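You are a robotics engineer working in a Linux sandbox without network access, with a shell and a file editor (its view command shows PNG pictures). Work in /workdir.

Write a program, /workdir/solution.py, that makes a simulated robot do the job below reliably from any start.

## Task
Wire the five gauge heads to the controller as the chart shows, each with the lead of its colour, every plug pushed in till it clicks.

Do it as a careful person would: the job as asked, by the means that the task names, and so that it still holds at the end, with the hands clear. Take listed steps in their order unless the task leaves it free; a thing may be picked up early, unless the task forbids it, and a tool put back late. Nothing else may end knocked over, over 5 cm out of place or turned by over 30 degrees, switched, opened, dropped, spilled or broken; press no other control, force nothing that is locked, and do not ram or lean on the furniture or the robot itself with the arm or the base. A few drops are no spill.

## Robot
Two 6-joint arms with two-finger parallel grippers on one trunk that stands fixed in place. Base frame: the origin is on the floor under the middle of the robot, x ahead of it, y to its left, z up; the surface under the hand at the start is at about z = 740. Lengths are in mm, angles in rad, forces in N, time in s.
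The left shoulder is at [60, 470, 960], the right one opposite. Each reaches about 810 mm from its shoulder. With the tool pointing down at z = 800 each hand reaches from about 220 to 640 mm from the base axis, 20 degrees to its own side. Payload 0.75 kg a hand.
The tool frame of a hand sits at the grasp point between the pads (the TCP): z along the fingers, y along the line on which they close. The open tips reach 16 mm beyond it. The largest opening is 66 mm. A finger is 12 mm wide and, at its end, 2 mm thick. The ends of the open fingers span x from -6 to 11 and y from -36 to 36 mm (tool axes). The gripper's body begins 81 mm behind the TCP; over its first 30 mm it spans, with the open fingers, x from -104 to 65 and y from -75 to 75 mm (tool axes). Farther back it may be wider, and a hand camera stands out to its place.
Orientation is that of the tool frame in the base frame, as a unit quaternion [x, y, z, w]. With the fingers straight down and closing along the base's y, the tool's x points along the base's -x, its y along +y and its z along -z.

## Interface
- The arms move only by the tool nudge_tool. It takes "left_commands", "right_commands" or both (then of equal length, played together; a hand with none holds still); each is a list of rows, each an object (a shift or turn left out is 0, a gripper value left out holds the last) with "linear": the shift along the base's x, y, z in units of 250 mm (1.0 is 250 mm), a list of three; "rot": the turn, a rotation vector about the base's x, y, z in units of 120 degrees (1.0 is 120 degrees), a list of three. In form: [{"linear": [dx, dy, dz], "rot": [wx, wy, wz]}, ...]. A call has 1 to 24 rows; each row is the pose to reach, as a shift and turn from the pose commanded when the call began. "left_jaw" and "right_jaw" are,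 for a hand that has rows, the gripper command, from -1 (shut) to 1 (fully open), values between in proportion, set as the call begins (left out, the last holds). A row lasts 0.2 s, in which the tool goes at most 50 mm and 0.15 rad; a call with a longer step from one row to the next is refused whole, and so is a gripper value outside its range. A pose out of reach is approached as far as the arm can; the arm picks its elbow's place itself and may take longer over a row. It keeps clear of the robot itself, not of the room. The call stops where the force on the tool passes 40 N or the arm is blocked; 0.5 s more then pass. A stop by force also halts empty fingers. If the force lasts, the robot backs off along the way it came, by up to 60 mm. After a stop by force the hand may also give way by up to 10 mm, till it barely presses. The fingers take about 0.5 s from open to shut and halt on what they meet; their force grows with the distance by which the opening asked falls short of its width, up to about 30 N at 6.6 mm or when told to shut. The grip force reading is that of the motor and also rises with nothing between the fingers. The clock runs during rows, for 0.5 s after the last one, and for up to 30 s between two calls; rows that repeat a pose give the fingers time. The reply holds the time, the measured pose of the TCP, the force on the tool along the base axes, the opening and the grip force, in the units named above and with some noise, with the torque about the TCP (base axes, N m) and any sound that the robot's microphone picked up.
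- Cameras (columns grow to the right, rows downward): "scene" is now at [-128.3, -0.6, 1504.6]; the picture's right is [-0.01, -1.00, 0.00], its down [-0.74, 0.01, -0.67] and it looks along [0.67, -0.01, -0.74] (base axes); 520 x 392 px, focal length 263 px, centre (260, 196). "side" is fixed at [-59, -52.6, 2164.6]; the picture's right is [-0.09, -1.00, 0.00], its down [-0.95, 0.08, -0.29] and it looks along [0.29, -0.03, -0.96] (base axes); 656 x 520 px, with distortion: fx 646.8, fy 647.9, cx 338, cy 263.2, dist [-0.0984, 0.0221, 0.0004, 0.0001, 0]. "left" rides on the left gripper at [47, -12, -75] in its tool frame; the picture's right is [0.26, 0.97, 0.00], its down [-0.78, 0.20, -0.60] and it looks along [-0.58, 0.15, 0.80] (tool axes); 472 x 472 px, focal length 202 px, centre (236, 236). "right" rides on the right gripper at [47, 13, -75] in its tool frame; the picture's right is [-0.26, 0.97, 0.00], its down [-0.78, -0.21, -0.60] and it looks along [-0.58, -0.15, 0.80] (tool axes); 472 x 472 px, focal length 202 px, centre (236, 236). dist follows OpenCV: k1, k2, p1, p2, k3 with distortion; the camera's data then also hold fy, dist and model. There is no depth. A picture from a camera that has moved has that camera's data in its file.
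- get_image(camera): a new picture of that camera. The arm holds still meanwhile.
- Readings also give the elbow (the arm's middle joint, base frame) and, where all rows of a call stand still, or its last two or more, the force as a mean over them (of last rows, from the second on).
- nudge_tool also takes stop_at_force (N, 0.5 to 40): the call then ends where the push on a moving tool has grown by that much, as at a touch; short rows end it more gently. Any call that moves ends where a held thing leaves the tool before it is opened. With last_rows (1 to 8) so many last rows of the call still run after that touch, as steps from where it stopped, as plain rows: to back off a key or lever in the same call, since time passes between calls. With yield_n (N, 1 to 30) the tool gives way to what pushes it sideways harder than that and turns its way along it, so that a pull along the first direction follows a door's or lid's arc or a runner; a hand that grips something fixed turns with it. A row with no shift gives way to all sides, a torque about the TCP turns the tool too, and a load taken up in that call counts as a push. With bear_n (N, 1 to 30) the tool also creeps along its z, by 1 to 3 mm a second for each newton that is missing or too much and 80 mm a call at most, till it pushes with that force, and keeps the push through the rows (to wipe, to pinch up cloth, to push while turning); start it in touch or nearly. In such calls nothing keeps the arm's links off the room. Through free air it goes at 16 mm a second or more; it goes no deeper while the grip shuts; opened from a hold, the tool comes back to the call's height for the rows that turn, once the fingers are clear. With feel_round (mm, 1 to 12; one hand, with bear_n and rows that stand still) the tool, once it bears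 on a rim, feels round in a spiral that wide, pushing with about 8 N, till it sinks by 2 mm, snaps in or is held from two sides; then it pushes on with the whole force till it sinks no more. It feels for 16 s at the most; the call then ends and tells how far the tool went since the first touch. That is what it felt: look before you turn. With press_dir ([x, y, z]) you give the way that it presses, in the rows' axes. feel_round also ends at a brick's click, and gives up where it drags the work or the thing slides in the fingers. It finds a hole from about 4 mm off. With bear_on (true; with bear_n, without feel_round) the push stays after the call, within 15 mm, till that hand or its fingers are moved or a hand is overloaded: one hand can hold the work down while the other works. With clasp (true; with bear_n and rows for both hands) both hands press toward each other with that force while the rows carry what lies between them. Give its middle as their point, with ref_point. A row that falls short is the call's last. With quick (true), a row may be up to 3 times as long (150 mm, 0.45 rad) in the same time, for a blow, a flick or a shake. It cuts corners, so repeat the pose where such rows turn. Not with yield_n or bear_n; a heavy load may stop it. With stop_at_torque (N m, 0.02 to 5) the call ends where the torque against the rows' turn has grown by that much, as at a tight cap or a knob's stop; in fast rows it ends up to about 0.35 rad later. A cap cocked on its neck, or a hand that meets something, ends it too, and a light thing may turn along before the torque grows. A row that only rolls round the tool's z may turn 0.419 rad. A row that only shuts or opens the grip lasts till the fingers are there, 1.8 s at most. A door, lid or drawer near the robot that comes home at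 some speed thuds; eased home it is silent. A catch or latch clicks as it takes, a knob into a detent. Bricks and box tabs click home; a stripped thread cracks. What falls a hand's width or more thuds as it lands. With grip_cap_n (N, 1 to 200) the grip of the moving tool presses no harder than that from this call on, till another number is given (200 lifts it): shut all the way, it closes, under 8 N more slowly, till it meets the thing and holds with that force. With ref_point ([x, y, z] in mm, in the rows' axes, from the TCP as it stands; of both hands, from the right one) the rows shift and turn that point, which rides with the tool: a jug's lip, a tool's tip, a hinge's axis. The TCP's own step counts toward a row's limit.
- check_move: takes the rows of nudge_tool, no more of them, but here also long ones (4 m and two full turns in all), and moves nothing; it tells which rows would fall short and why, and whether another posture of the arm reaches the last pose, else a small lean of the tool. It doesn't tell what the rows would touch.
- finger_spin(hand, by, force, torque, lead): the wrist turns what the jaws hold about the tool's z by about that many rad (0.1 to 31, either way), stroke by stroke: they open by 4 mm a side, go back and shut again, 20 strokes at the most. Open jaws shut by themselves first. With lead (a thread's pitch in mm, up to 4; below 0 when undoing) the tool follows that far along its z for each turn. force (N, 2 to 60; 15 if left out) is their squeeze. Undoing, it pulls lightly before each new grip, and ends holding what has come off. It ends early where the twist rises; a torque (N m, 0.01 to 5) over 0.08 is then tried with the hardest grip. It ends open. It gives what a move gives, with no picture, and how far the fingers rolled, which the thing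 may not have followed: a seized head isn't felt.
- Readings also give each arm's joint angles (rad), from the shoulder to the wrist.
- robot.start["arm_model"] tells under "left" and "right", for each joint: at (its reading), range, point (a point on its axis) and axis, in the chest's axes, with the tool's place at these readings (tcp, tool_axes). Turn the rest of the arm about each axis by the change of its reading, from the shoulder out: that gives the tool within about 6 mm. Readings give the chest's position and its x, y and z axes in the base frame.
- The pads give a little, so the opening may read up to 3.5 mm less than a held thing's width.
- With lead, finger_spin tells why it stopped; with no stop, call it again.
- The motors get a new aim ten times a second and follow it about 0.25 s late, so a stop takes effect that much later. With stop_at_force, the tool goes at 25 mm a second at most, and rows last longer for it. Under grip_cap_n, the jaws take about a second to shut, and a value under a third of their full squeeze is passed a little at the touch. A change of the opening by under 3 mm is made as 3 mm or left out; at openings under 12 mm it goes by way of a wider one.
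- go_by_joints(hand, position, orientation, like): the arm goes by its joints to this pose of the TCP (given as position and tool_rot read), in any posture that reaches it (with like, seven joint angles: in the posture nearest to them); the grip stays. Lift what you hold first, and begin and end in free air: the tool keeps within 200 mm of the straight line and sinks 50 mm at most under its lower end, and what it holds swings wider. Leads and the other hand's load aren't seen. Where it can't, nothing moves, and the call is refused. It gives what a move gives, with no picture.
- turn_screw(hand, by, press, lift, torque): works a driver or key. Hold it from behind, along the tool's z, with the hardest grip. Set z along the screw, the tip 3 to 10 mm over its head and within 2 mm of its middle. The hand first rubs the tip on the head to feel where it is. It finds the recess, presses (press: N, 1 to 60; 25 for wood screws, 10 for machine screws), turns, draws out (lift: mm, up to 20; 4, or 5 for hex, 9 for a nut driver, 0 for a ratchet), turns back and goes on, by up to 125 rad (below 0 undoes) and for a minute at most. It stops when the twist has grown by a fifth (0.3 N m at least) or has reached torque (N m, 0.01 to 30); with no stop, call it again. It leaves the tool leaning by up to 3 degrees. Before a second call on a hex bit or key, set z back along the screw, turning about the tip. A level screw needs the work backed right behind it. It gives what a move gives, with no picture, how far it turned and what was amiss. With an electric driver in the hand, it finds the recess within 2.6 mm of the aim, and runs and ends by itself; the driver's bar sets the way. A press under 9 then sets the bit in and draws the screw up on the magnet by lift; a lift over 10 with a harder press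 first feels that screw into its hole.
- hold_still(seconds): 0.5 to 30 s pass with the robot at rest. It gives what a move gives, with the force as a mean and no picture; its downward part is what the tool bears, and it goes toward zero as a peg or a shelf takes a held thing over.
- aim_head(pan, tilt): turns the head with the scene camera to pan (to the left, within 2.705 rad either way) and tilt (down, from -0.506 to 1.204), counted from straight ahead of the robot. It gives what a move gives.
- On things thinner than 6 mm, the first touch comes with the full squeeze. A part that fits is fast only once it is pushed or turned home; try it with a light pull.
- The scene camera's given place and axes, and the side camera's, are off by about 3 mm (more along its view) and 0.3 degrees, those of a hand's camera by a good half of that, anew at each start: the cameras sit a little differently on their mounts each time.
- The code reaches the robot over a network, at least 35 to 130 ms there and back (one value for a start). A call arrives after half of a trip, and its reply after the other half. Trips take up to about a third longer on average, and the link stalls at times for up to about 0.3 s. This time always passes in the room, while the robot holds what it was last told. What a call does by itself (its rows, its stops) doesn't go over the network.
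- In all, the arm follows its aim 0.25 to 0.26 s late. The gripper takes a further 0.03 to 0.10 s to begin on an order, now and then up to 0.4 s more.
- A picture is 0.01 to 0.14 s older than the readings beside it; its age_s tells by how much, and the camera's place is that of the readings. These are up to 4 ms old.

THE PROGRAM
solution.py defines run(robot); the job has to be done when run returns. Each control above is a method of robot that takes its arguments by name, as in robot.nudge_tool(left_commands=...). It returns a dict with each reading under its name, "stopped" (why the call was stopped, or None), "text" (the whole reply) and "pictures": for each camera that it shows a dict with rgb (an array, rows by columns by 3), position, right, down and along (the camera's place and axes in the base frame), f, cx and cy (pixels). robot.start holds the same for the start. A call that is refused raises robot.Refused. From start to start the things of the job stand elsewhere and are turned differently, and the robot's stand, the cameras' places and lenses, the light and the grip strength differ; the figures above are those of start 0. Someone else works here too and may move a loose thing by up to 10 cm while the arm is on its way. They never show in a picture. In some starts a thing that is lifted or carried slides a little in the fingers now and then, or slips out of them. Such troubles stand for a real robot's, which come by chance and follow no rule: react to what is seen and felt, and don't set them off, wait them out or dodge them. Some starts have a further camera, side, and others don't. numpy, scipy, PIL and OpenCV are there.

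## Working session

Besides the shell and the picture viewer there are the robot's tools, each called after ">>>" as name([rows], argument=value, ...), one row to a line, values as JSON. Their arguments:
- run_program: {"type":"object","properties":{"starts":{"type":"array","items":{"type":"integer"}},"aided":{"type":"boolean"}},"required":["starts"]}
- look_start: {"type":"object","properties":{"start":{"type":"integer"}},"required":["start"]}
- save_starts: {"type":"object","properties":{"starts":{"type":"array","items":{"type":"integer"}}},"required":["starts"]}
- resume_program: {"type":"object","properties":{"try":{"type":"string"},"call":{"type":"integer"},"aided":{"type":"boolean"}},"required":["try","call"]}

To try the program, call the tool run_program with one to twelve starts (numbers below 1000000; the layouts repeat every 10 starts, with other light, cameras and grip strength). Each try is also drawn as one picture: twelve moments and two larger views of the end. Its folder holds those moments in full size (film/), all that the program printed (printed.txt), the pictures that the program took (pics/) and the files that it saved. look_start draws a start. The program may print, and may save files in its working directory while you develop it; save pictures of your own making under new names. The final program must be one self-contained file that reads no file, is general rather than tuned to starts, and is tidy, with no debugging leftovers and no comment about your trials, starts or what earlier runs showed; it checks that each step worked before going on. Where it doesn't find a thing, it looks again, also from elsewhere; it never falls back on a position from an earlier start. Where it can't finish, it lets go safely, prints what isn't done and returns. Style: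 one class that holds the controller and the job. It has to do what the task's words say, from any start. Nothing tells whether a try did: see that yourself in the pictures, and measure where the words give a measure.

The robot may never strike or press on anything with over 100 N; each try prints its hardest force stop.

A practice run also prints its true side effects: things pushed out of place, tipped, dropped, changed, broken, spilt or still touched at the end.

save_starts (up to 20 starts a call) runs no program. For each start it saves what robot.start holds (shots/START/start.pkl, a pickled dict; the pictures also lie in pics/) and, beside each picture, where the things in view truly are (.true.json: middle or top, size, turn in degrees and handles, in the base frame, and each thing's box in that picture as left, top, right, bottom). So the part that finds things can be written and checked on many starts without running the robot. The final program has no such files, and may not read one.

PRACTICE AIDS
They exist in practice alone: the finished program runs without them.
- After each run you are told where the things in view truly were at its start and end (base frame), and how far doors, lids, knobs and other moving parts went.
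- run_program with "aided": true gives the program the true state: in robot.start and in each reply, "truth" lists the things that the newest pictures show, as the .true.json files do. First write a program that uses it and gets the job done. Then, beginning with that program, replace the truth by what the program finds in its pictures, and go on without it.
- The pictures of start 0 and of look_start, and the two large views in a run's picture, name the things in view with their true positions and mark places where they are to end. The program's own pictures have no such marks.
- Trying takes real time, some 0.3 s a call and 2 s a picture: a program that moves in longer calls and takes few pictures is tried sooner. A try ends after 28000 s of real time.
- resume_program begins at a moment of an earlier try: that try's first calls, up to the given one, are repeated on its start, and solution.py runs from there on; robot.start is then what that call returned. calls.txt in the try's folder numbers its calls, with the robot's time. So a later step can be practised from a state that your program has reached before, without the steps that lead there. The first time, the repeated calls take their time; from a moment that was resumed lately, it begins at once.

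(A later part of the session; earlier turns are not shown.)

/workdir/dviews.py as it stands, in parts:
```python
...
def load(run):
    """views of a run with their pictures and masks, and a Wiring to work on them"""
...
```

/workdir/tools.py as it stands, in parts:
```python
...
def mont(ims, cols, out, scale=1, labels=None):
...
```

View /workdir/runs/013_start102/film.png

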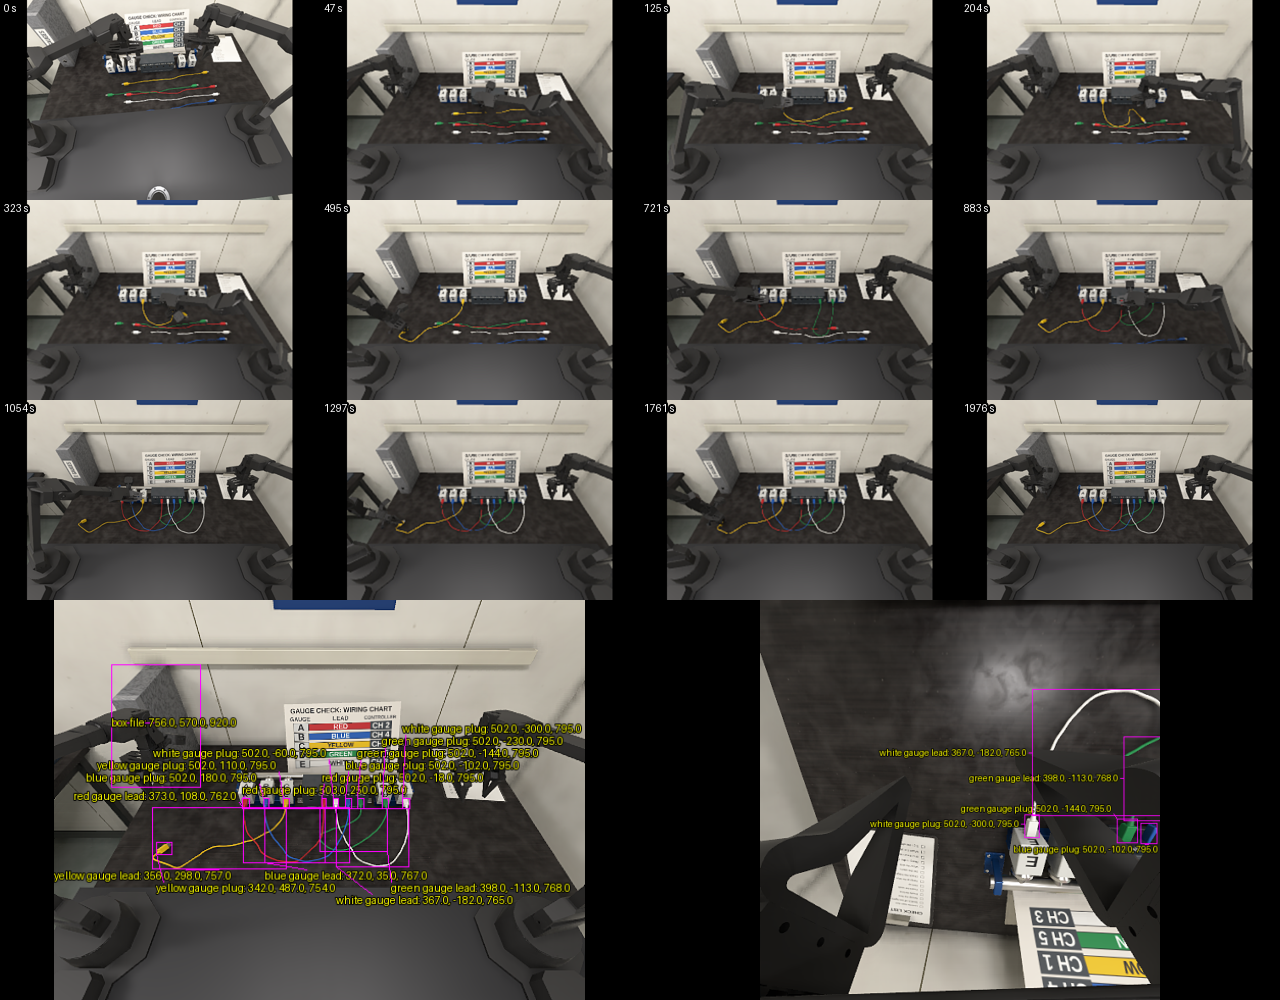

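```bash
cd /workdir; for s in 100 103 105 106 107 108; do echo == $s; grep -e PLAN -e close -e PLACE -e "grip [a-z]* 0" -e STOP -e MISSED -e FAILED -e INSPECT -e HEARD -e REFUSED runs/013_start$s/log.txt | sed -e 's/array//g' -e 's/  */ /g' | awk '/INSPECT/{printf "%s %s %s %s | ", $5,$6,$7,$8; next} /PLAN/{printf "\n%s %s %s ",$1,$5,$6; next} /close/{sub(/.*close/,""); sub(/truth.*/,""); printf "%s ",$0; next} /grip/{printf "%s w%s ",$5,$8; next} {print ""; printf "   %s ", substr($0,1,200)}'; echo; done
```

```text
== 100

[75 yellow C  True q0.99 [ 241.6 -249.8 752. ] [-134.3 9. 5.5]  right w15.0 
   [95 t129 r206] PLACE [ 327. -110. 747.] [-90. 0. 0.] 0.2s 
[107 yellow C  True q1.00 [355.3 -69.5 750.6] [-35.4 0.3 -30.2]   True q1.00 [355.8 -70.2 749.6] [-35.3 -1.1 -30.4]  left w15.0 
   [147 t199 r362] STOP stopped (left hand): the force on the tool passed its limit at 40 N (the readings are from [([496., 60., 813.]), ([ 456., -400., 942.])] 
[159 yellow CH1  True q1.00 [ 453.8 -402.2 748.2] [-52.4 3.2 0.7]  right w15.0 
[210 green D  True q1.00 [ 461. -291.4 747.6] [-85.5 -0.4 -0.3]  right w15.3 
[257 green CH5  True q0.99 [454.7 201.8 746.7] [83.8 -1.2 0.3]  left w15.3 
   [276 t345 r650] PLACE [375. 115. 747.] [75. 0. 0.] 0.4s 
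[287 green CH5  True q0.99 [366. 136.7 747.9] [123. 0.1 1.2]  left w15.0 
   [305 t385 r724] PLACE [339. 100. 747.] [105. 0. 0.] 0.3s 
[313 green CH5  True q0.81 [332.7 111.3 746.8] [142.4 1.1 -1.8]  right w16.7 
[361 red A  True q0.92 [353.3 43. 746.7] [97.9 -1.7 -0.5]  left w15.0 
[410 red CH2  True q0.58 [ 410.3 -268.8 748.4] [-67.5 -0.2 -5.7]  right w15.0 
[461 white E  True q1.00 [ 382.6 -230.8 747.8] [-67.3 -0.4 0.6]  right w15.0 
[516 white CH3  True q0.59 [295.7 107. 749.2] [ 89.7 5.8 -17.1]   True q0.60 [296.8 105.4 749.7] [92.9 -2.3 61.1]   True q0.93 [295.5 103.4 747.5] [91.8 -0.1 0. ]  
[536 white CH3  True q0.65 [295.2 112.2 745.8] [91. 6.7 -1.1]  right w15.0 
[585 blue CH4  True q0.99 [ 259.3 -419.4 747. ] [-86.4 -0.1 0.7]  right w15.0 
[629 blue B  True q0.97 [225.5 158.3 747.1] [79. -0.4 0.8]  left w17.7 white E 1.9 q0.79 | green D 0.8 q0.89 | green CH5 1.5 q1.00 | blue CH4 1.1 q0.91 | white CH3 1.1 q1.00 | red CH2 1.7 q1.00 | yellow CH1 1.1 q1.00 | yellow C 0.8 q0.99 | blue B 0.4 q0.98 | red A 0.1 q0.91 | 
== 103

[80 red A  True q0.98 [492.2 -4.1 749.3] [83.9 0.3 -0.2]  right w16.6 
   [96 t130 r215] PLACE [303. 85. 747.] [75. 0. 0.] 0.4s 
[112 red A  True q0.98 [304.3 92. 747.5] [84. -0.7 -0.7]  left w14.9 
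[158 red CH2  True q1.00 [ 441.4 -331.8 748.6] [-67.4 2.6 0.4]  right w14.9 
[209 yellow C  True q1.00 [458.1 108.8 748.3] [85.8 -0.3 -0.2]  left w15.1 
   [226 t280 r535] PLACE [363. 175. 747.] [90. 0. 0.] 0.4s 
[238 yellow C  True q0.98 [362.9 175.4 749.8] [89.5 9.9 -0.9]  left w14.9 
[281 yellow CH1  True q1.00 [ 415.1 -369. 748.3] [-80.9 0.1 1. ]  right w14.9 
[332 white E  True q1.00 [ 286.6 -295.1 747.6] [-74.1 -0.4 0.7]  right w15.1 
[393 white CH3  True q0.71 [359.8 76.4 752.9] [75.9 -3.8 -4.5]  right w15.1 
[441 green D  True q0.84 [ 379.1 -363.1 747.8] [-87.6 -0.6 0.8]  right w15.1 
   [482 t567 r1244] STOP stopped (right hand): the force on the tool passed its limit at 40 N (the readings are fro [([373., 411., 975.]), ([ 490., -331., 808.])] 
[493 green CH5  True q1.00 [336.6 117.6 747.6] [85.8 -0.3 -0.1]  right w15.1 
[543 blue CH4  True q1.00 [ 276.7 -461.8 747.6] [-86.9 -0.4 0.5]  right w15.1 
[590 blue B  True q0.95 [250.9 118.5 747.1] [76.1 0.1 0.2]  left w17.3 
[603 blue B  True q0.98 [267.8 130.9 745.2] [72.9 -2.3 -0.5]  left w15.4 
   [643 t750 r1628] STOP stopped (left hand): the force on the tool passed its limit at 40 N (the readings are from [([492., 76., 812.]), ([ 373., -412., 979.])] 
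   [646 t752 r1633] STOP stopped (left hand): the force on the tool passed its limit at 40 N (the readings are from [([492., 76., 812.]), ([ 373., -412., 979.])] 
   [649 t755 r1639] STOP stopped (left hand): the force on the tool passed its limit at 40 N (the readings are from [([493., 77., 812.]), ([ 373., -412., 979.])] 
   [650 t756 r1641] MISSED [0. 0.5] -5.9 -5.1 | -1.0(0.1,0.8) 0.3(-0.3,0.4) 0.5(-0.5,0.3) 1.4(-0.5,0.5) 2.2 4.2 4.7 4.9 5.7 5.8 6.2 6.7 6.7S 6.8 6.9 6.8S 7.0 7.2 8.0S 8.0 
   [651 t758 r1644] STOP stopped in row 4 (left hand): the force on the tool passed its limit at 40 N (the readings [([490., 78., 812.]), ([ 372., -412., 979.])] 
   [652 t758 r1646] GO FAILED left [463.2 76.7 812.4] [179.4 18. 176.8] blue B 5.9 q0.92 | left w14.9 blue B 0.1 q0.96 | white E 1.7 q0.89 | green D 1.0 q0.96 | green CH5 0.4 q0.95 | blue CH4 0.6 q0.98 | white CH3 0.4 q0.94 | red CH2 0.8 q0.98 | yellow CH1 0.4 q1.00 | yellow C 0.5 q0.99 | blue B 0.6 q0.94 | red A 0.8 q0.96 | 
== 105

[76 yellow C  True q1.00 [471.1 319.3 748.6] [92.7 -0.7 -0. ]  left w15.1 
[120 yellow CH1  True q0.81 [ 501.3 -254.5 751.5] [-98.6 -2.6 0.5]  right w0.0 
[138 yellow None 
[143 green D  True q0.93 [ 402.2 -248.8 750. ] [-91.7 3.3 -0.2]  right w14.8 
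[189 green CH5  True q0.97 [415.8 243. 748. ] [81.2 -1.2 -0.2]  left w14.8 
   [207 t248 r466] PLACE [303. 130. 747.] [75. 0. 0.] 0.4s 
[225 green CH5  True q0.83 [296. 175.6 749.9] [120.7 4.4 -1.1]  right w15.1 
[271 red A  True q0.98 [362.2 172.8 746.4] [91.5 -1.7 -1.4]  left w15.1 
[315 red CH2  True q0.89 [ 359.2 -225.3 748.7] [-87. -0.2 0.8]  right w14.8 
   [351 t408 r824] STOP stopped (right hand): the force on the tool passed its limit at 40 N (the readings are fro [([378., 409., 984.]), ([494., -18., 806.])] 
   [354 t410 r829] STOP stopped (right hand): the force on the tool passed its limit at 40 N (the readings are fro [([378., 409., 984.]), ([495., -18., 806.])] 
   [357 t412 r833] STOP stopped (right hand): the force on the tool passed its limit at 40 N (the readings are fro [([378., 409., 984.]), ([496., -18., 806.])] 
   [358 t413 r835] MISSED [0. 0.5] -6.1 -4.3(0.4,1.1) | -1.7(0.3,0.7) -1.5(0.4,0.6) -0.1(0.1,0.6) 0.4(0.0,0.6) 2.2 2.9 3.4 3.6 4.2S 4.3 4.5 4.7S 4.7 4.9 5.6S 5.4 
[398 white E  True q0.98 [ 274.5 -263.6 750.9] [-117.8 2.9 1.1]  right w15.1 
[442 white CH3  True q0.63 [344.4 174.1 751. ] [79.9 9.8 52.2]   True q0.88 [343.2 172.1 748.9] [84.2 -3.9 1.2]   True q0.72 [345.1 174.8 746.6] [83.9 0.1 8.4]  right w15.1 
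[500 blue B  True q0.94 [257.5 186. 746. ] [97.3 -2.2 -0. ]  left w15.1 
[542 blue CH4  True q0.94 [ 289.6 -267. 748.9] [-90.6 -0.2 0.9]  right w14.8 white E 0.5 q0.61 | green D 0.5 q0.63 | green CH5 0.2 q0.79 | blue CH4 0.5 q0.85 | white CH3 0.4 q1.00 | red CH2 0.3 q0.95 | 
   [607 t685 r1369] TRAVEL FAILED left [491.8 9. 869.8] [165. 12. 180.] None yellow CH1 None None | yellow C 1.0 q1.00 | blue B 0.9 q0.96 | red A 0.9 q0.94 | 
[623 yellow CH1  True q0.94 [ 512.3 -300.9 749.3] [-45.8 0.3 -0.8]  right w0.0 
[644 yellow CH1  True q0.96 [ 512.6 -301.2 749.1] [-46. 0.2 -0.4]  right w0.0 
[662 yellow CH1  True q0.79 [ 500.8 -318.5 750.3] [-54. -3.1 0.3]  right w0.0 
[681 yellow CH1  True q0.97 [ 500.6 -310.5 749.7] [-51.4 2.9 1.3]  right w2.6 
   [696 t816 r1624] PLACE [ 375. -125. 747.] [-60. 0. 0.] 0.5s 
   [697 t819 r1641] HEARD pop 
[704 yellow CH1  True q0.97 [ 386.4 -121.1 749.1] [-25.5 5.4 -0. ]  left w14.8 white E None None | green D 2.1 q0.87 | green CH5 0.8 q0.99 | blue CH4 0.2 q0.84 | white CH3 0.7 q0.90 | red CH2 0.5 q0.94 | yellow CH1 0.7 q1.00 | yellow C 1.1 q1.00 | blue B 0.3 q0.90 | red A 1.0 q1.00 | 
[794 white E  True q0.98 [398.7 -79.7 750.3] [35.7 3.8 1.8]  right w15.3 
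[811 white E  True q0.82 [ 382.7 -122.4 751.7] [13. 1.9 0.2]  right w14.8 white E 2.3 q0.83 | green D 1.9 q0.75 | green CH5 1.0 q0.98 | blue CH4 1.0 q0.94 | white CH3 0.5 q1.00 | red CH2 0.1 q0.88 | yellow CH1 0.5 q1.00 | yellow C 1.3 q0.99 | blue B 0.7 q0.94 | red A 0.6 q0.96 | 
== 106

[76 green D  True q0.92 [ 403.1 -299.2 748.3] [-94.6 -0. 0.6]  right w14.7 
[118 green CH5  True q0.90 [491.8 234.3 749. ] [84.8 0.4 0.4]  left w14.9 
   [134 t166 r302] PLACE [279. 160. 747.] [90. 0. 0.] 0.4s 
[152 green CH5  True q0.92 [266.5 177.4 748.6] [133.5 -4.8 -8.6]  left w14.9 
   [169 t214 r389] PLACE [291. 130. 747.] [105. 0. 0.] 0.2s 
[181 green CH5  True q0.96 [287.8 63.6 750.2] [-4.8 0.5 32.2]   True q0.98 [288.8 63. 748.9] [-5.1 -1.2 32.4]  right w14.7 
   [222 t283 r562] STOP stopped (right hand): the force on the tool passed its limit at 40 N (the readings are fro [([373., 411., 981.]), ([493., -93., 813.])] 
[236 yellow C  True q0.99 [387.3 175.5 748.8] [75.7 0.4 -0.3]  left w14.9 
[282 yellow CH1  True q0.96 [ 474.6 -315.8 748.6] [-79.3 -1.7 -0.5]  right w14.7 
   [300 t369 r739] PLACE [ 279. -155. 747.] [-90. 0. 0.] 0.4s 
[317 yellow CH1  True q0.94 [ 273.6 -175.2 749.5] [-142.7 5.2 7.2]  right w14.9 
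   [336 t418 r825] PLACE [ 279. -140. 747.] [-105. 0. 0.] 0.2s 
[345 yellow CH1  True q0.93 [ 282. -117.5 751.2] [ 23.8 1.1 112.4]   True q0.88 [ 281.8 -117.5 751.9] [23.8 1.9 10.8]   True q0.98 [ 282.2 -117.9 751.3] [ 24.1 1.2 -68.8]  
[369 yellow CH1  True q0.99 [ 281.7 -117.5 751.9] [ 23.7 3.1 -68.9]   True q0.97 [ 282.2 -117.4 750.8] [ 23.8 0.5 112.6]  right w12.8 
   [388 t489 r959] PLACE [315. -65. 747.] [0. 0. 0.] 1.2s 
[396 yellow CH1  True q0.99 [295.5 -81. 754. ] [ 2.8 2.3 -52.6]   True q0.93 [296.4 -79.6 754.1] [ 1.7 1.8 124.9]  left w14.9 
   [412 t527 r1034] PLACE [315. -20. 747.] [0. 0. 0.] 0.7s 
[421 yellow CH1  True q1.00 [301. -42.8 753.6] [-11.9 1.8 -41.9]   True q0.98 [301. -41.5 754.2] [-12.9 1.9 -42.3]  left w14.9 
[474 red A  True q0.93 [333.5 386. 748.2] [91.6 2.5 0.4]  left w14.9 
[519 red CH2  True q0.92 [ 360.6 -155.8 748.9] [-84.2 0.2 -0.7]  left w14.7 
[570 white E  True q1.00 [ 209.9 -263.1 749.1] [-81.3 1.5 0. ]  right w16.6 
   [580 t721 r1385] PLACE [ 279. -260. 747.] [-90. 0. 0.] 0.5s 
[592 white E  True q0.68 [ 278.7 -259.1 752.9] [-89.3 -17.7 -2.7]  right w14.9 
[637 white CH3  True q0.70 [254. 202.9 743. ] [96.4 4. 2.6]  right w14.7 
   [650 t803 r1549] PLACE [267. 145. 747.] [105. 0. 0.] 0.4s 
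[662 white CH3  True q0.74 [269.6 133.8 752. ] [ 95.4 -3.3 -86.7]   True q0.88 [270.9 134.7 750.9] [95. 0.9 -0.9]   True q0.65 [270.1 149.3 742.3] [95.3 1.8 2.5]  right w14.9 
   [720 t894 r1731] MISSED [0. 0.5] -8.2 -5.7 | -0.9(0.1,0.3) 1.4(0.0,0.6) 3.7 5.9 8.3 10.8 12.1 12.3 17.1 17.2 22.5 22.7 25.9 26.0 25.9 26.0 26.1 26.1 26.0 26.1 25.7 
   [728 t903 r1757] PLACE [279. 85. 747.] [90. 0. 0.] 0.4s 
[737 white CH3  True q0.65 [281.8 82.3 749.4] [77. -7.6 -1.9]  right w14.7 
   [755 t944 r1843] PLACE [375. 100. 747.] [75. 0. 0.] 0.5s 
[764 white CH3  True q0.66 [381.1 101.9 748.8] [56.7 0.2 1.2]  right w14.7 
   [775 t977 r1909] PLACE [363. 130. 747.] [60. 0. 0.] 0.6s 
[784 white CH3  True q0.74 [361.9 130.6 753.2] [62.9 -3.6 -3.1]  right w14.9 
   [796 t1012 r1972] STOP stopped in row 5 (right hand): the held thing left the tool; the commanded pose is now the [([374., 413., 976.]), ([359., 125., 842.])] 
   [797 t1013 r1973] GO FAILED right [359.4 125.8 845.7] [-117.1 35. -180. ] 
[804 white CH3  True q0.71 [359.7 136.9 752.3] [67.6 -4.5 -2.8]  right w14.7 
[854 blue B  True q0.92 [218.9 218.7 751.2] [92.6 3.3 3.2]  left w14.9 
[901 blue CH4  True q0.95 [ 246. -204. 748.3] [-98.5 0.7 -0.3]  right w14.9 white E 0.9 q0.97 | green D 1.1 q0.90 | green CH5 0.8 q0.98 | blue CH4 0.4 q0.98 | white CH3 0.9 q1.00 | red CH2 1.2 q0.98 | yellow CH1 1.6 q0.99 | yellow C 2.1 q0.96 | blue B 1.1 q0.90 | red A 1.5 q0.85 | 
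== 107

   [31 t39 r58] TRAVEL FAILED right [ 453.3 -263.9 830. ] [-150. 35. 180.] None 
[77 yellow C  True q0.88 [386.3 141.6 745.1] [108.2 -0.3 0.5]  left w15.2 
[123 yellow CH1  True q0.82 [ 527.6 -386.8 748.2] [-77.5 -1.8 -0.4]  right w15.6 
   [139 t182 r302] PLACE [ 423. -395. 747.] [-75. 0. 0.] 0.4s 
[147 yellow CH1  True q1.00 [ 423.5 -392.3 746.8] [-84.2 0.1 0.2]  right w15.2 
[192 green D  True q0.98 [ 402.5 -281.7 746.8] [-94.4 -0.3 0.3]  right w15.2 
[233 green CH5  True q0.93 [426.2 190.9 745.8] [75.3 -2.5 0.8]  left w15.2 
   [249 t313 r547] PLACE [375. 115. 747.] [75. 0. 0.] 0.4s 
[257 green CH5  True q0.98 [377.1 116. 746.1] [72.5 -0.1 1.2]  right w15.2 
[304 blue B  True q0.88 [352.7 298.9 746.3] [80.7 2.3 -0.1]  left w15.2 
[347 blue CH4  True q0.94 [ 243.5 -264.5 747.6] [-95.5 0.3 0.1]  right w16.8 
[395 red A  True q0.85 [275.8 135.2 744.4] [96. -4. 0.1]  left w15.2 
[441 red CH2  True q0.86 [ 342.1 -258. 746.8] [-81.9 0.4 -0.3]  right w15.2 
[490 white E  True q0.77 [ 311.9 -278. 749.9] [-72.8 -3.2 -2.2]  right w15.2 
[535 white CH3  True q0.67 [251.1 103.8 743.7] [91.8 3.7 -2.2]  right w15.2 
   [553 t680 r1330] PLACE [363. 10. 747.] [90. 0. 0.] 0.4s 
[562 white CH3  True q0.67 [367.4 18.3 748.4] [73.3 10.1 1.8]  right w15.2 
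   [576 t718 r1402] PLACE [363. 10. 747.] [75. 0. 0.] 0.5s 
[585 white CH3  True q0.87 [368.1 8.2 750.8] [70.4 5.2 -0.5]  right w15.2 white E 1.0 q0.89 | green D 0.5 q0.96 | green CH5 0.7 q0.98 | blue CH4 0.4 q1.00 | white CH3 0.2 q1.00 | red CH2 0.2 q0.98 | yellow CH1 0.7 q1.00 | yellow C 1.0 q0.93 | blue B 1.5 q0.86 | red A 1.3 q0.87 | 
== 108

[76 red A  True q0.98 [470. 207.4 746.8] [89.8 -0.4 0.6]  left w15.2 
[119 red CH2  True q0.91 [ 347.2 -226.3 751.8] [-93.6 13.5 6.8]  right w14.9 
   [133 t165 r305] PLACE [ 327. -155. 747.] [-90. 0. 0.] 0.3s 
[141 red CH2  True q0.99 [ 330.4 -152.6 748.7] [-84.6 4.1 -1.9]  right w14.9 
   [175 t217 r415] STOP stopped (right hand): the force on the tool passed its limit at 40 N (the readings are fro [([376., 411., 985.]), ([490., -15., 808.])] 
   [179 t220 r422] STOP stopped (right hand): the force on the tool passed its limit at 40 N (the readings are fro [([376., 411., 985.]), ([494., -16., 808.])] 
[190 yellow C  True q0.99 [419.3 325.1 746.8] [90.8 -0.1 0.4]  left w14.7 
[236 yellow CH1  True q0.98 [ 432.6 -246.4 747.7] [-101. -1. -0.3]  right w14.7 
   [255 t312 r603] PLACE [ 327. -125. 747.] [-90. 0. 0.] 0.3s 
[263 yellow CH1  True q0.81 [ 317.2 -141. 751.3] [-140.4 1.7 -1.1]  right w14.7 
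   [280 t349 r681] PLACE [291. -65. 747.] [-105. 0. 0.] 0.2s 
[290 yellow CH1  True q1.00 [307.5 -27.5 750.8] [-48.3 1.9 -39.3]   True q1.00 [307.3 -28. 750.5] [-48.5 1.6 -39.9]  left w15.0 
[343 green D  True q0.98 [ 357. -183. 747.2] [-93.5 -0.5 0.7]  right w14.7 
[385 green CH5  True q0.96 [351.2 240.2 746.6] [86.2 -1.5 -0. ]  left w15.0 
   [403 t507 r1001] PLACE [315. 130. 747.] [90. 0. 0.] 0.4s 
[412 green CH5  True q0.95 [314.9 130.3 746.8] [84.5 -0.6 1.2]  right w14.7 
[463 blue B  True q0.99 [302.5 195.9 747.1] [74.3 -0.4 -0.5]  left w14.9 
[508 blue CH4  True q0.93 [ 246.9 -255.2 748.1] [-95.4 0.6 0.6]  right w16.0 
[552 white E  True q1.00 [ 293.1 -324.6 748.5] [-77.6 0.2 0.3]  right w14.7 
[596 white CH3  True q0.64 [260.6 140.8 753.4] [98.1 -9. -4.1]  right w14.9 white E 1.4 q0.75 | green D 0.4 q0.98 | green CH5 -0.0 q0.88 | blue CH4 0.7 q1.00 | white CH3 0.6 q1.00 | red CH2 0.9 q0.97 | yellow CH1 0.5 q1.00 | yellow C 0.4 q0.90 | blue B 0.7 q0.89 | red A 0.3 q0.95 | 
```

```bash
cd /workdir; grep -e PLAN -e close -e PLACE -e "grip [a-z]* 0" -e STOP -e MISSED -e FAILED -e INSPECT -e HEARD -e REFUSED -e CLICKED runs/013_start101/log.txt | sed -e 's/array//g' -e 's/  */ /g' | awk -F'[[ ]' '$2>480 && $2<1150' | cut -c1-220 | head -60; cat viewrun.py dviews.py tools.py
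```

```text
[481 t680 r1166] PLAN green D
[485 t688 r1174] close True q0.97 [ 356.2 -270.5 746.5] [-86.5 -0.2 0.5] truth [(([ 358.8, -269.4, 747. ]), -86.0, 90, [740.0, 754.0])]
[490 t695 r1180] grip right 0 -> 14.8 at [ 355.5 -267.9 759.4] F [7.5, 9.8, -1.4]
[518 t721 r1247] CLICKED [0. 0.5] -7.8 -5.9 | -2.0(0.2,0.1) -0.2(0.6,0.1) 1.1(0.4,-0.1) 2.0 2.1 4.9 5.3 6.5 6.7 9.3! 10.8 10.7
[620 t876 r1463] PLAN green CH5
[630 t893 r1489] close True q0.68 [396.3 226.5 747.3] [69.5 -2.4 0.1] truth [(([395.1, 227.6, 747. ]), 70.0, 90, [740.0, 754.0])]
[637 t902 r1524] STOP stopped in row 1 (left hand): the force on the tool passed its limit at 53 N (the readings [([401., 227., 770.]), ([ 290., -501., 867.])]
[637 t902 r1524] HEARD thud
[638 t903 r1527] grip left 0 -> 19.9 at [400.3 226.8 770.5] F [-4.5, 5.0, 1.2]
[643 t910 r1544] PLAN green CH5
[653 t925 r1565] close True q0.79 [401.8 237.5 747. ] [77.2 -2.1 0. ] truth [(([400.5, 238.5, 747. ]), 78.0, 90, [740.0, 754.0])]
[658 t931 r1585] grip left 0 -> 15.1 at [402.3 237.8 760.8] F [10.9, -7.6, -2.4]
[661 t934 r1597] PLACE [303. 145. 747.] [75. 0. 0.] 0.4s
[682 t963 r1665] PLAN green CH5
[686 t971 r1675] close True q0.73 [305.5 160.1 745.5] [95.3 -1. -0.1] truth [(([304.3, 158.4, 747. ]), 96.0, 90, [740.0, 754.0])]
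[690 t977 r1691] grip right 0 -> 14.8 at [306.1 154.4 758.8] F [-4.0, -7.1, 5.2]
[694 t983 r1729] STOP stopped in row 16 (right hand): the force on the tool passed its limit at 40 N (the readin [([374., 409., 978.]), ([413., -85., 852.])]
[695 t984 r1733] TRAVEL FAILED right [ 427.9 -144.8 836.6] [ 179.7 32.5 -179.4] [ 0.92 0.47 1.81 -0.81 0.62 1.46]
[695 t984 r1734] PLACE [351. 55. 747.] [90. 0. 0.] 0.4s
[707 t1003 r1810] PLAN green CH5
[712 t1015 r1827] close True q0.68 [353.6 49.9 750.8] [103.8 -11.3 -65.5] truth [(([354.4, 44.4, 756. ]), 99.0, 96, [744.0, 768.0])]
[718 t1027 r1847] close False q0.23 [359.7 25.2 751.4] [-90.6 16.5 84.8] truth [(([354.4, 44.4, 756. ]), 99.0, 96, [744.0, 768.0])]
[748 t1069 r1910] PLAN green CH5
[753 t1081 r1926] close True q0.71 [354.3 46. 754.7] [100. -4.1 -20.5] truth [(([354.4, 44.4, 756. ]), 99.0, 96, [744.0, 768.0])]
[758 t1087 r1938] close False None truth [(([420.5, 23.9, 748. ]), 55.0, 87, [739.0, 756.0])]
[770 t1108 r1968] PLAN green CH5
[774 t1114 r1976] close True q0.80 [420.5 24.1 747.2] [54.5 3.2 0.2] truth [(([420.5, 23.9, 748. ]), 55.0, 87, [739.0, 756.0])]
[780 t1122 r1996] grip right 0 -> 15.0 at [413.2 13.6 762.3] F [5.0, 7.4, -2.8]
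[812 t1151 r2114] CLICKED [0. 0.5] -7.5 -6.4 | -2.6(-0.1,0.2) -0.8(0.0,0.5) 1.0(-0.4,-0.1) 1.6 3.3 5.3 6.3 6.7 7.6 7.6 8.1 8.9 12.6! 12.7 12.6
[816 t1157 r2140] HEARD pop, pop
[823 t1167 r2156] PLAN blue B
[827 t1176 r2167] close True q0.84 [264.3 94.8 746.6] [90.7 -2.9 -0.2] truth [(([264. , 93.4, 747. ]), 91.0, 90, [740.0, 754.0])]
[834 t1185 r2186] grip left 0 -> 14.8 at [263.9 89. 760.6] F [6.4, -14.7, -2.6]
[866 t1217 r2277] CLICKED [0. 0.5] -8.1 -6.3 | -2.5(-0.4,0.3) -1.3(-0.9,0.0) -0.2(-1.0,-0.3) 0.2(-1.0,-0.4) 2.2 3.2 3.5 4.3 4.7 5.3 9.2! 9.5 9.2
[872 t1226 r2286] PLAN blue CH4
[876 t1234 r2292] close True q1.00 [ 283.7 -278.1 746.6] [-88. 0. 0.7] truth [(([ 286.9, -277.4, 747. ]), -88.0, 90, [740.0, 754.0])]
[879 t1238 r2296] grip right 0 -> 14.8 at [ 283.7 -271.5 758.5] F [-3.0, -1.3, 6.7]
[909 t1266 r2376] CLICKED [0. 0.5] -8.0 -6.0 | -2.3(-1.9,-0.4) -0.7(-0.9,0.4) 0.4(-0.2,0.0) 0.7(-0.1,-0.0) 2.0 3.9 4.9 4.9 5.4 6.6 6.7 10.5! 11.0 10.8
[919 t1279 r2399] PLAN white E
[923 t1287 r2407] close True q0.63 [ 299.9 -216.3 749.4] [-79.9 -3.4 -9.6] truth [(([ 301.6, -209.4, 747. ]), -81.0, 90, [740.0, 754.0])]
[929 t1294 r2422] grip right 0 -> 14.8 at [ 300.9 -212.4 760.7] F [1.2, 1.0, -0.3]
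[932 t1297 r2431] PLACE [ 303. -245. 747.] [-75. 0. 0.] 0.5s
[944 t1315 r2460] PLAN white E
[948 t1323 r2467] close True q0.65 [ 302.8 -245. 748.5] [-80. -2. -10.8] truth [(([ 304.5, -237.4, 747. ]), -80.0, 90, [740.0, 754.0])]
[953 t1329 r2478] grip right 0 -> 15.1 at [ 301.1 -235.8 760.7] F [6.6, 9.0, -2.4]
[956 t1332 r2486] PLACE [ 303. -260. 747.] [-75. 0. 0.] 0.5s
[969 t1352 r2523] PLAN white E
[973 t1360 r2532] close True q0.67 [ 301.7 -262.1 748. ] [-80.3 0.3 -7.1] truth [(([ 304.5, -259.4, 747. ]), -80.0, 90, [740.0, 754.0])]
[977 t1365 r2538] grip right 0 -> 14.8 at [ 300.6 -259.1 763.9] F [4.4, 7.3, -1.9]
[1005 t1391 r2610] CLICKED [0. 0.5] -7.6 -6.3 | -3.4(-1.0,-0.2) -0.1(0.0,0.2) 0.9(0.4,0.2) 1.4(0.1,0.1) 3.9 4.8 5.2 5.6 6.4 9.5! 10.7 10.6
[1026 t1415 r2646] PLAN white CH3
[1031 t1426 r2658] close False q0.47 [234.5 146.4 746.1] [102.4 11.6 6.6] truth [(([237.5, 132.4, 747. ]), 101.0, 90, [740.0, 754.0])]
[1036 t1436 r2671] PLAN white CH3
[1041 t1448 r2682] close True q0.71 [235.5 146.9 744.9] [100.2 6.8 -2. ] truth [(([237.5, 132.4, 747. ]), 101.0, 90, [740.0, 754.0])]
[1046 t1454 r2690] grip right 0 -> 14.8 at [241.7 135.6 763.9] F [6.9, 16.1, -2.5]
[1053 t1464 r2712] PLACE [351. 70. 747.] [105. 0. 0.] 0.4s
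[1062 t1480 r2740] PLAN white CH3
[1067 t1492 r2750] close True q0.67 [350. 84.5 748.2] [74.3 -6. 0. ] truth [(([349.3, 80.5, 747. ]), 75.0, 89, [740.0, 755.0])]
[1071 t1498 r2755] grip right 0 -> 14.8 at [346.9 71.8 759. ] F [-6.0, -7.8, 5.5]
[1100 t1526 r2811] CLICKED [0. 0.5] -5.9 -4.1(0.3,0.6) | -0.8(-0.6,0.2) -0.3(-0.4,0.2) 1.2(-0.5,0.3) 2.0 4.2 4.9 5.4 6.1 6.8 10.2! 11.2 11.1
import sys
from tools import *
from core import *
run=sys.argv[1]; D=pickle.load(open(f'runs/{run}/dump.pkl','rb')); sel=[int(a) for a in sys.argv[4:]]; Z=float(sys.argv[2]); half=int(sys.argv[3]); ims=[];lab=[]
w=Wiring.__new__(Wiring); w.plug_parts=w.plug_model()
FS=[f for f in sorted(glob.glob(f'runs/{run}/pics/*.png')) if '/000_' not in f][-len(D['views']):]
for v,f in zip(D['views'],FS):
    if v.n not in sel: continue
    im=cv2.imread(f); fit=getattr(v,'fit',None)
    u=project(v,fit.pose[:3,3]).astype(int) if fit is not None and half<200 else np.array([236,236]) if half>=200 else np.array([236,185])
    im=cv2.getRectSubPix(im,(2*half+1,2*half+1),tuple(map(float,u))); im=cv2.resize(im,None,fx=Z,fy=Z,interpolation=cv2.INTER_CUBIC)
    dot=lambda q,c,r=1:cv2.circle(im,tuple(((q-u+half+.5)*Z-.5).round().astype(int)),r,c,-1)
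    if fit is not None:
        for q in w.outline(v,fit.pose)[1]: dot(q,(255,0,255))
        if Z>3:
            for q in fit.edges: dot(q,(255,255,0))
    if hasattr(v,'front'):
        for q in v.front.pixels: dot(q,(0,255,0),3)
    if v.camera!='scene':
        P=v.front.pose if hasattr(v,'front') else inverse(D['rig'])@v.pose
        for y in SOCKETS.values():
            c=np.array([(0,y+a,b) for a,b in[(-6.4,-4.4),(6.4,-4.4),(6.4,4.4),(-6.4,4.4)]])
            if (c[0]-P[:3,3])@P[:3,2]>20: cv2.polylines(im,[((project(v,c,P)-u+half+.5)*Z-.5).round().astype(np.int32)],True,(0,255,255),1)
        im=im[::-1,::-1].copy()
    ims.append(im); lab.append(v.n)
mont(ims,min(len(ims),max(1,int(1900//ims[0].shape[1]))),'tmp/a.png',1,lab)
from tools import *
from core import *
import core
def load(run):
    """views of a run with their pictures and masks, and a Wiring to work on them"""
    D=pickle.load(open(f'runs/{run}/dump.pkl','rb'))
    class R: pass
    r=R(); r.start=pickle.load(open('shots/0/start.pkl','rb')); w=Wiring(r); w.arms=D['arms']; w.errors=D['errors']; w.rig=D['rig']
    FS=[f for f in sorted(glob.glob(f'runs/{run}/pics/*.png')) if '/000_' not in f]
    FS=FS[-len(D['views']):] if len(FS)>=len(D['views']) else FS
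    for v,f in zip(D['views'],FS): v.file=f; v.run=run
    return w,[v for v in D['views'] if hasattr(v,'file')]
def ready(w,v):
    v.rgb=np.ascontiguousarray(cv2.imread(v.file)[...,::-1]); w.errors=v.errors; w.rig=v.rig; w.seated=v.seated
    v.free=np.ones(v.rgb.shape[:2],np.uint8)
    if v.camera in HANDS:
        v.fingers={s:w.finger_mask(v,s*(v.width/2+.3)) for s in(1,-1)}; v.free-=cv2.dilate(v.fingers[1]|v.fingers[-1],np.ones((5,5)))
    return v
def tplugs(v,col=None):
    return [(t['name'].split()[0],frame(np.array(t['centre'],float),turn('z',t['yaw']+90))@frame([-2.6,0,0]),t) for t in v.truth or [] if 'plug' in t['name'] and (col is None or t['name'].startswith(col))]
import cv2, numpy as np, pickle, json, glob, os
def mont(ims, cols, out, scale=1, labels=None):
    ims=[cv2.imread(i) if isinstance(i,str) else i for i in ims]
    if scale!=1: ims=[cv2.resize(i,None,fx=scale,fy=scale,interpolation=cv2.INTER_CUBIC if scale>1 else cv2.INTER_AREA) for i in ims]
    h=max(i.shape[0] for i in ims); w=max(i.shape[1] for i in ims)
    rows=(len(ims)+cols-1)//cols
    M=np.zeros((rows*h,cols*w,3),np.uint8)
    for k,i in enumerate(ims):
        if i.ndim==2: i=cv2.cvtColor(i,cv2.COLOR_GRAY2BGR)
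        i=i.copy()
        if labels: cv2.putText(i,str(labels[k]),(3,14),0,0.5,(0,255,255),1)
        M[(k//cols)*h:(k//cols)*h+i.shape[0],(k%cols)*w:(k%cols)*w+i.shape[1]]=i
    cv2.imwrite(out,M)
```

```bash
cd /workdir; cat > lsv.py <<'E'
import sys
from dviews import *
w,V=load(sys.argv[1]); a,b=int(sys.argv[2]),int(sys.argv[3])
print(' '.join(f"{v.n}:{v.camera[0]}:{getattr(v,'kind','')[:2]}" for v in V if a<=v.n<=b))
E
cat > vw.py <<'E'
import sys
from dviews import *
# vw.py RUN cols scale n... : whole pictures (hand pictures turned upright; scene cropped)
w,V=load(sys.argv[1]); cols=int(sys.argv[2]); sc=float(sys.argv[3]); sel=sys.argv[4:]; ims=[];lab=[]
for v in V:
    if str(v.n) in sel or ('scene' in sel and v.camera=='scene'):
        im=cv2.imread(v.file)
        im=cv2.resize(im[150:308,90:420],None,fx=2,fy=2,interpolation=cv2.INTER_CUBIC) if v.camera=='scene' else im[::-1,::-1].copy()
        ims.append(im); lab.append(f'{v.n} {v.camera[0]}')
mont(ims,cols,'tmp/a.png',sc,lab)
E
python lsv.py 013_start101 370 830; python vw.py 013_start101 2 1 scene
```

```text
370:l:cl 380:s: 383:r:su 386:l:su 390:l:cl 397:l:he 401:l:he 404:l:he 430:r:su 434:r:cl 443:r:he 448:r:he 451:r:he 474:s: 478:l:su 481:r:su 485:r:cl 493:r:he 497:r:he 500:r:he 524:l:su 527:l:su 530:l:su 533:l:su 536:r:su 539:r:su 542:r:su 545:r:su 548:l:su 551:l:su 554:l:su 557:l:su 560:l:su 563:l:su 566:l:su 569:l:su 572:l:su 576:r:su 580:l:su 583:r:su 587:l:su 590:l:su 593:r:su 596:r:su 599:r:su 602:r:su 605:r:su 608:r:su 611:r:su 614:r:su 617:r:su 620:r:su 623:l:su 626:l:su 630:l:cl 643:l:su 646:l:su 649:l:su 653:l:cl 661:l:he 669:l:su 673:r:su 676:r:su 679:l:su 682:l:su 686:r:cl 693:r:he 707:l:su 712:r:cl 718:l:cl 722:l:su 725:l:su 729:r:su 732:r:su 736:l:su 739:l:su 742:r:su 745:r:su 748:l:su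 753:r:cl 758:r:cl 763:l:su 766:l:su 770:r:su 774:r:cl 783:r:he 788:r:he 791:r:he 815:s: 819:l:su 823:r:su 827:l:cl
```

View /workdir/tmp/a.png

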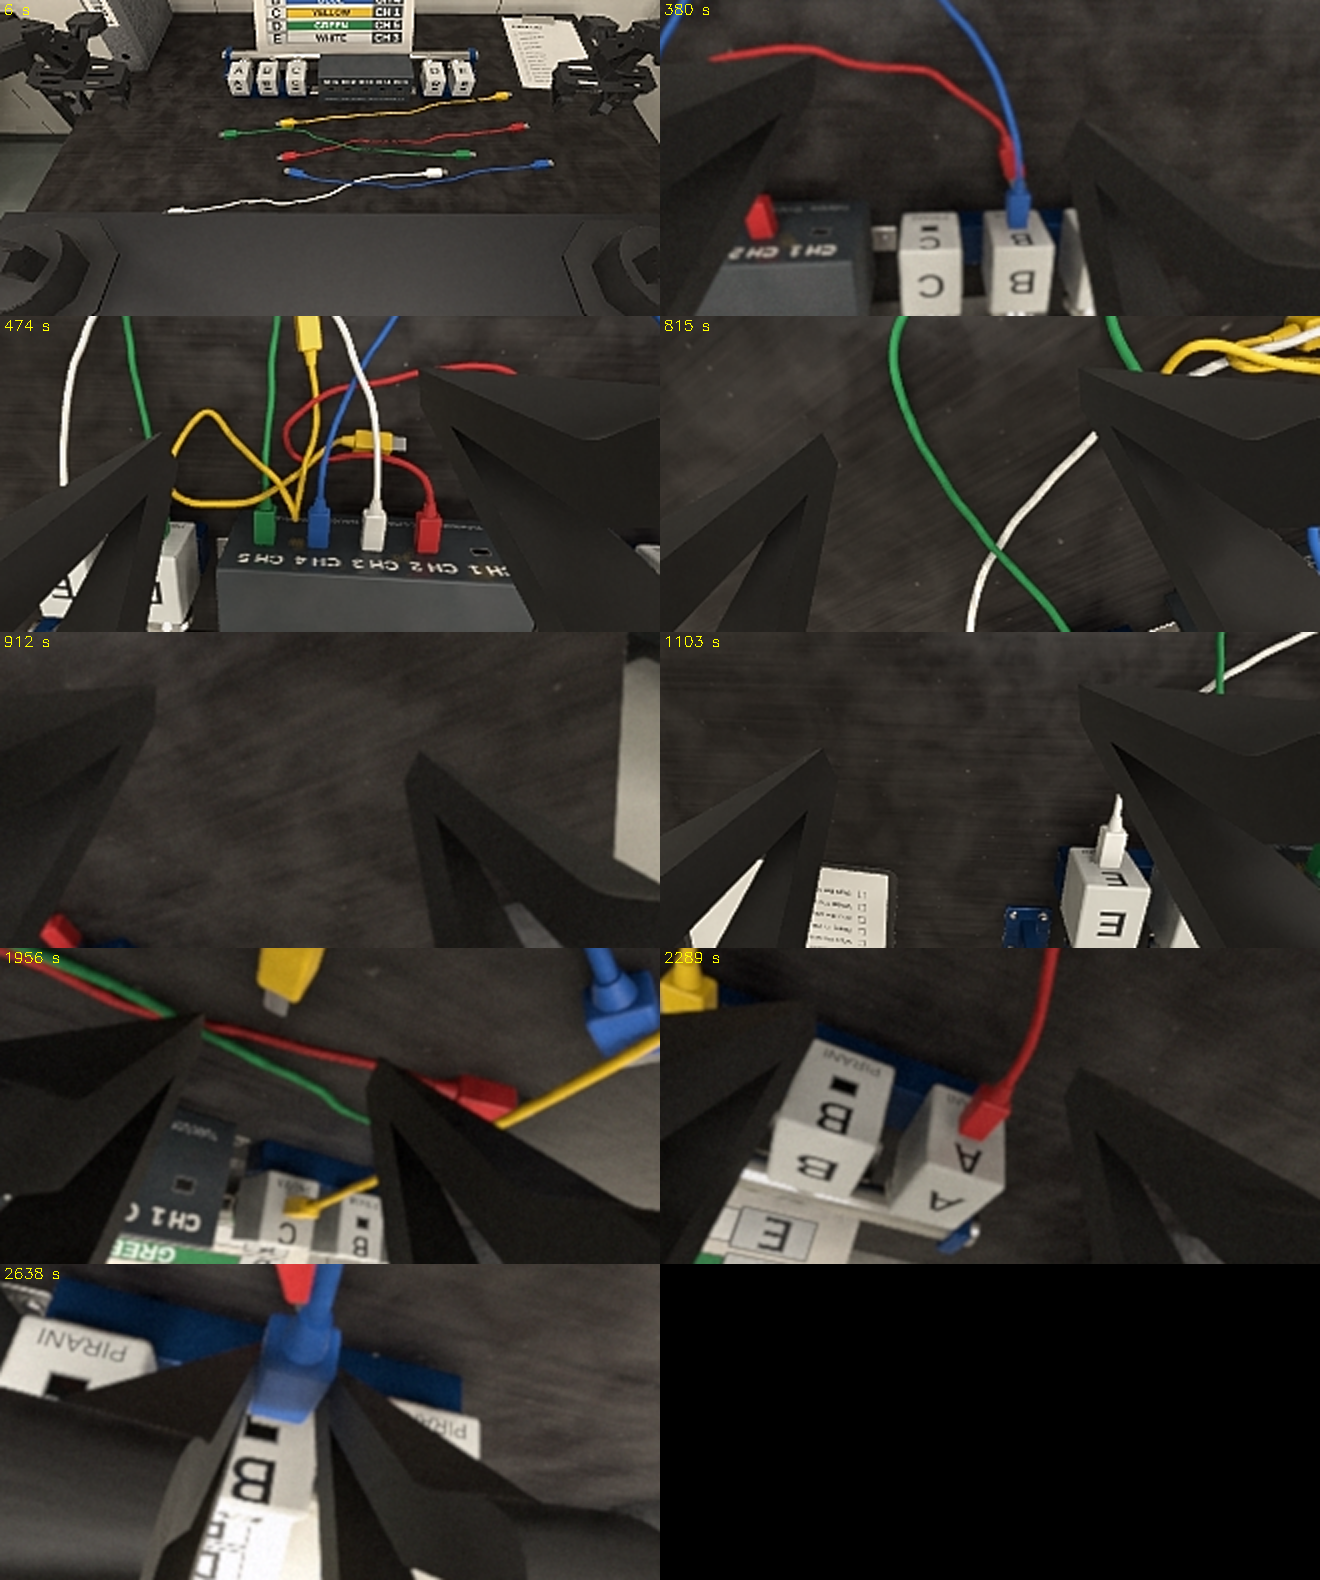

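```bash
cd /workdir; ls runs/013_start101/pics | grep png | tr '\n' ' ' | cut -c1-1500; echo; ls runs/013_start101/pics | grep -c png; python -c "
import pickle;D=pickle.load(open('runs/013_start101/dump.pkl','rb'));print(len(D['views']),[v.n for v in D['views']][:30])"; head -20 runs/013_start101/calls.txt | cut -c1-150
```

```text
000_left.png 000_right.png 000_scene.png 000_side.png 007_scene.png 010_left.png 014_left.png 017_left.png 021_left.png 024_left.png 028_left.png 033_right.png 036_right.png 040_right.png 043_right.png 047_right.png 052_left.png 057_right.png 062_left.png 066_left.png 069_left.png 073_left.png 077_right.png 080_right.png 084_right.png 087_right.png 092_left.png 1002_left.png 1006_right.png 1014_right.png 101_left.png 1024_right.png 1028_left.png 1032_right.png 1039_right.png 1043_right.png 1046_right.png 106_left.png 1070_left.png 1073_right.png 1076_left.png 1080_right.png 1083_left.png 1086_left.png 1091_right.png 1096_left.png 1101_right.png 1109_right.png 1113_right.png 1122_left.png 1128_right.png 1135_right.png 1139_right.png 1142_right.png 1164_scene.png 1167_right.png 116_left.png 1170_right.png 1173_right.png 1176_right.png 1179_right.png 1182_right.png 1186_left.png 1189_left.png 1192_left.png 1195_left.png 1198_left.png 1201_left.png 1204_left.png 1207_left.png 120_right.png 1210_left.png 1214_right.png 1217_right.png 1221_left.png 1225_right.png 1228_left.png 1231_left.png 1234_right.png 1238_left.png 1241_right.png 1244_right.png 1247_right.png 1251_right.png 1256_right.png 125_left.png 1261_right.png 1265_right.png 1268_right.png 1271_right.png 1274_right.png 1278_right.png 1283_right.png 1289_right.png 1300_right.png 1303_right.png 1307_left.png 1311_left.png 1318_left.png 1323_left.png 1326_left.png 132_left.png 1344_left.png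 1348_left.png 1365_left.png 1369_l

536
532 [6, 9, 12, 15, 18, 21, 24, 28, 31, 34, 37, 40, 44, 48, 52, 55, 58, 61, 64, 67, 70, 73, 77, 85, 89, 97, 101, 105, 111, 116]
1 0.9 s go_by_joints
2 3.3 s nudge_tool
3 4.1 s go_by_joints
4 6.4 s nudge_tool
5 7.6 s aim_head
6 7.8 s get_image
7 11.1 s nudge_tool
8 12.2 s hold_still
9 12.3 s get_image
10 13.9 s nudge_tool
11 15.0 s hold_still
12 15.1 s get_image
13 16.9 s nudge_tool
14 18.1 s hold_still
15 18.2 s get_image
16 20.8 s nudge_tool
17 21.9 s hold_still
18 22.1 s get_image
19 23.9 s nudge_tool
20 25.1 s hold_still
```

```bash
cd /workdir; sed -i "s|FS=\[f for f in sorted(glob.glob(f'runs/{run}/pics/\*.png')) if|FS=[f for f in sorted(glob.glob(f'runs/{run}/pics/*.png'),key=lambda f:int(os.path.basename(f).split('_')[0])) if|" dviews.py viewrun.py; python vw.py 013_start101 2 1 scene
```

```text
(no output)
```

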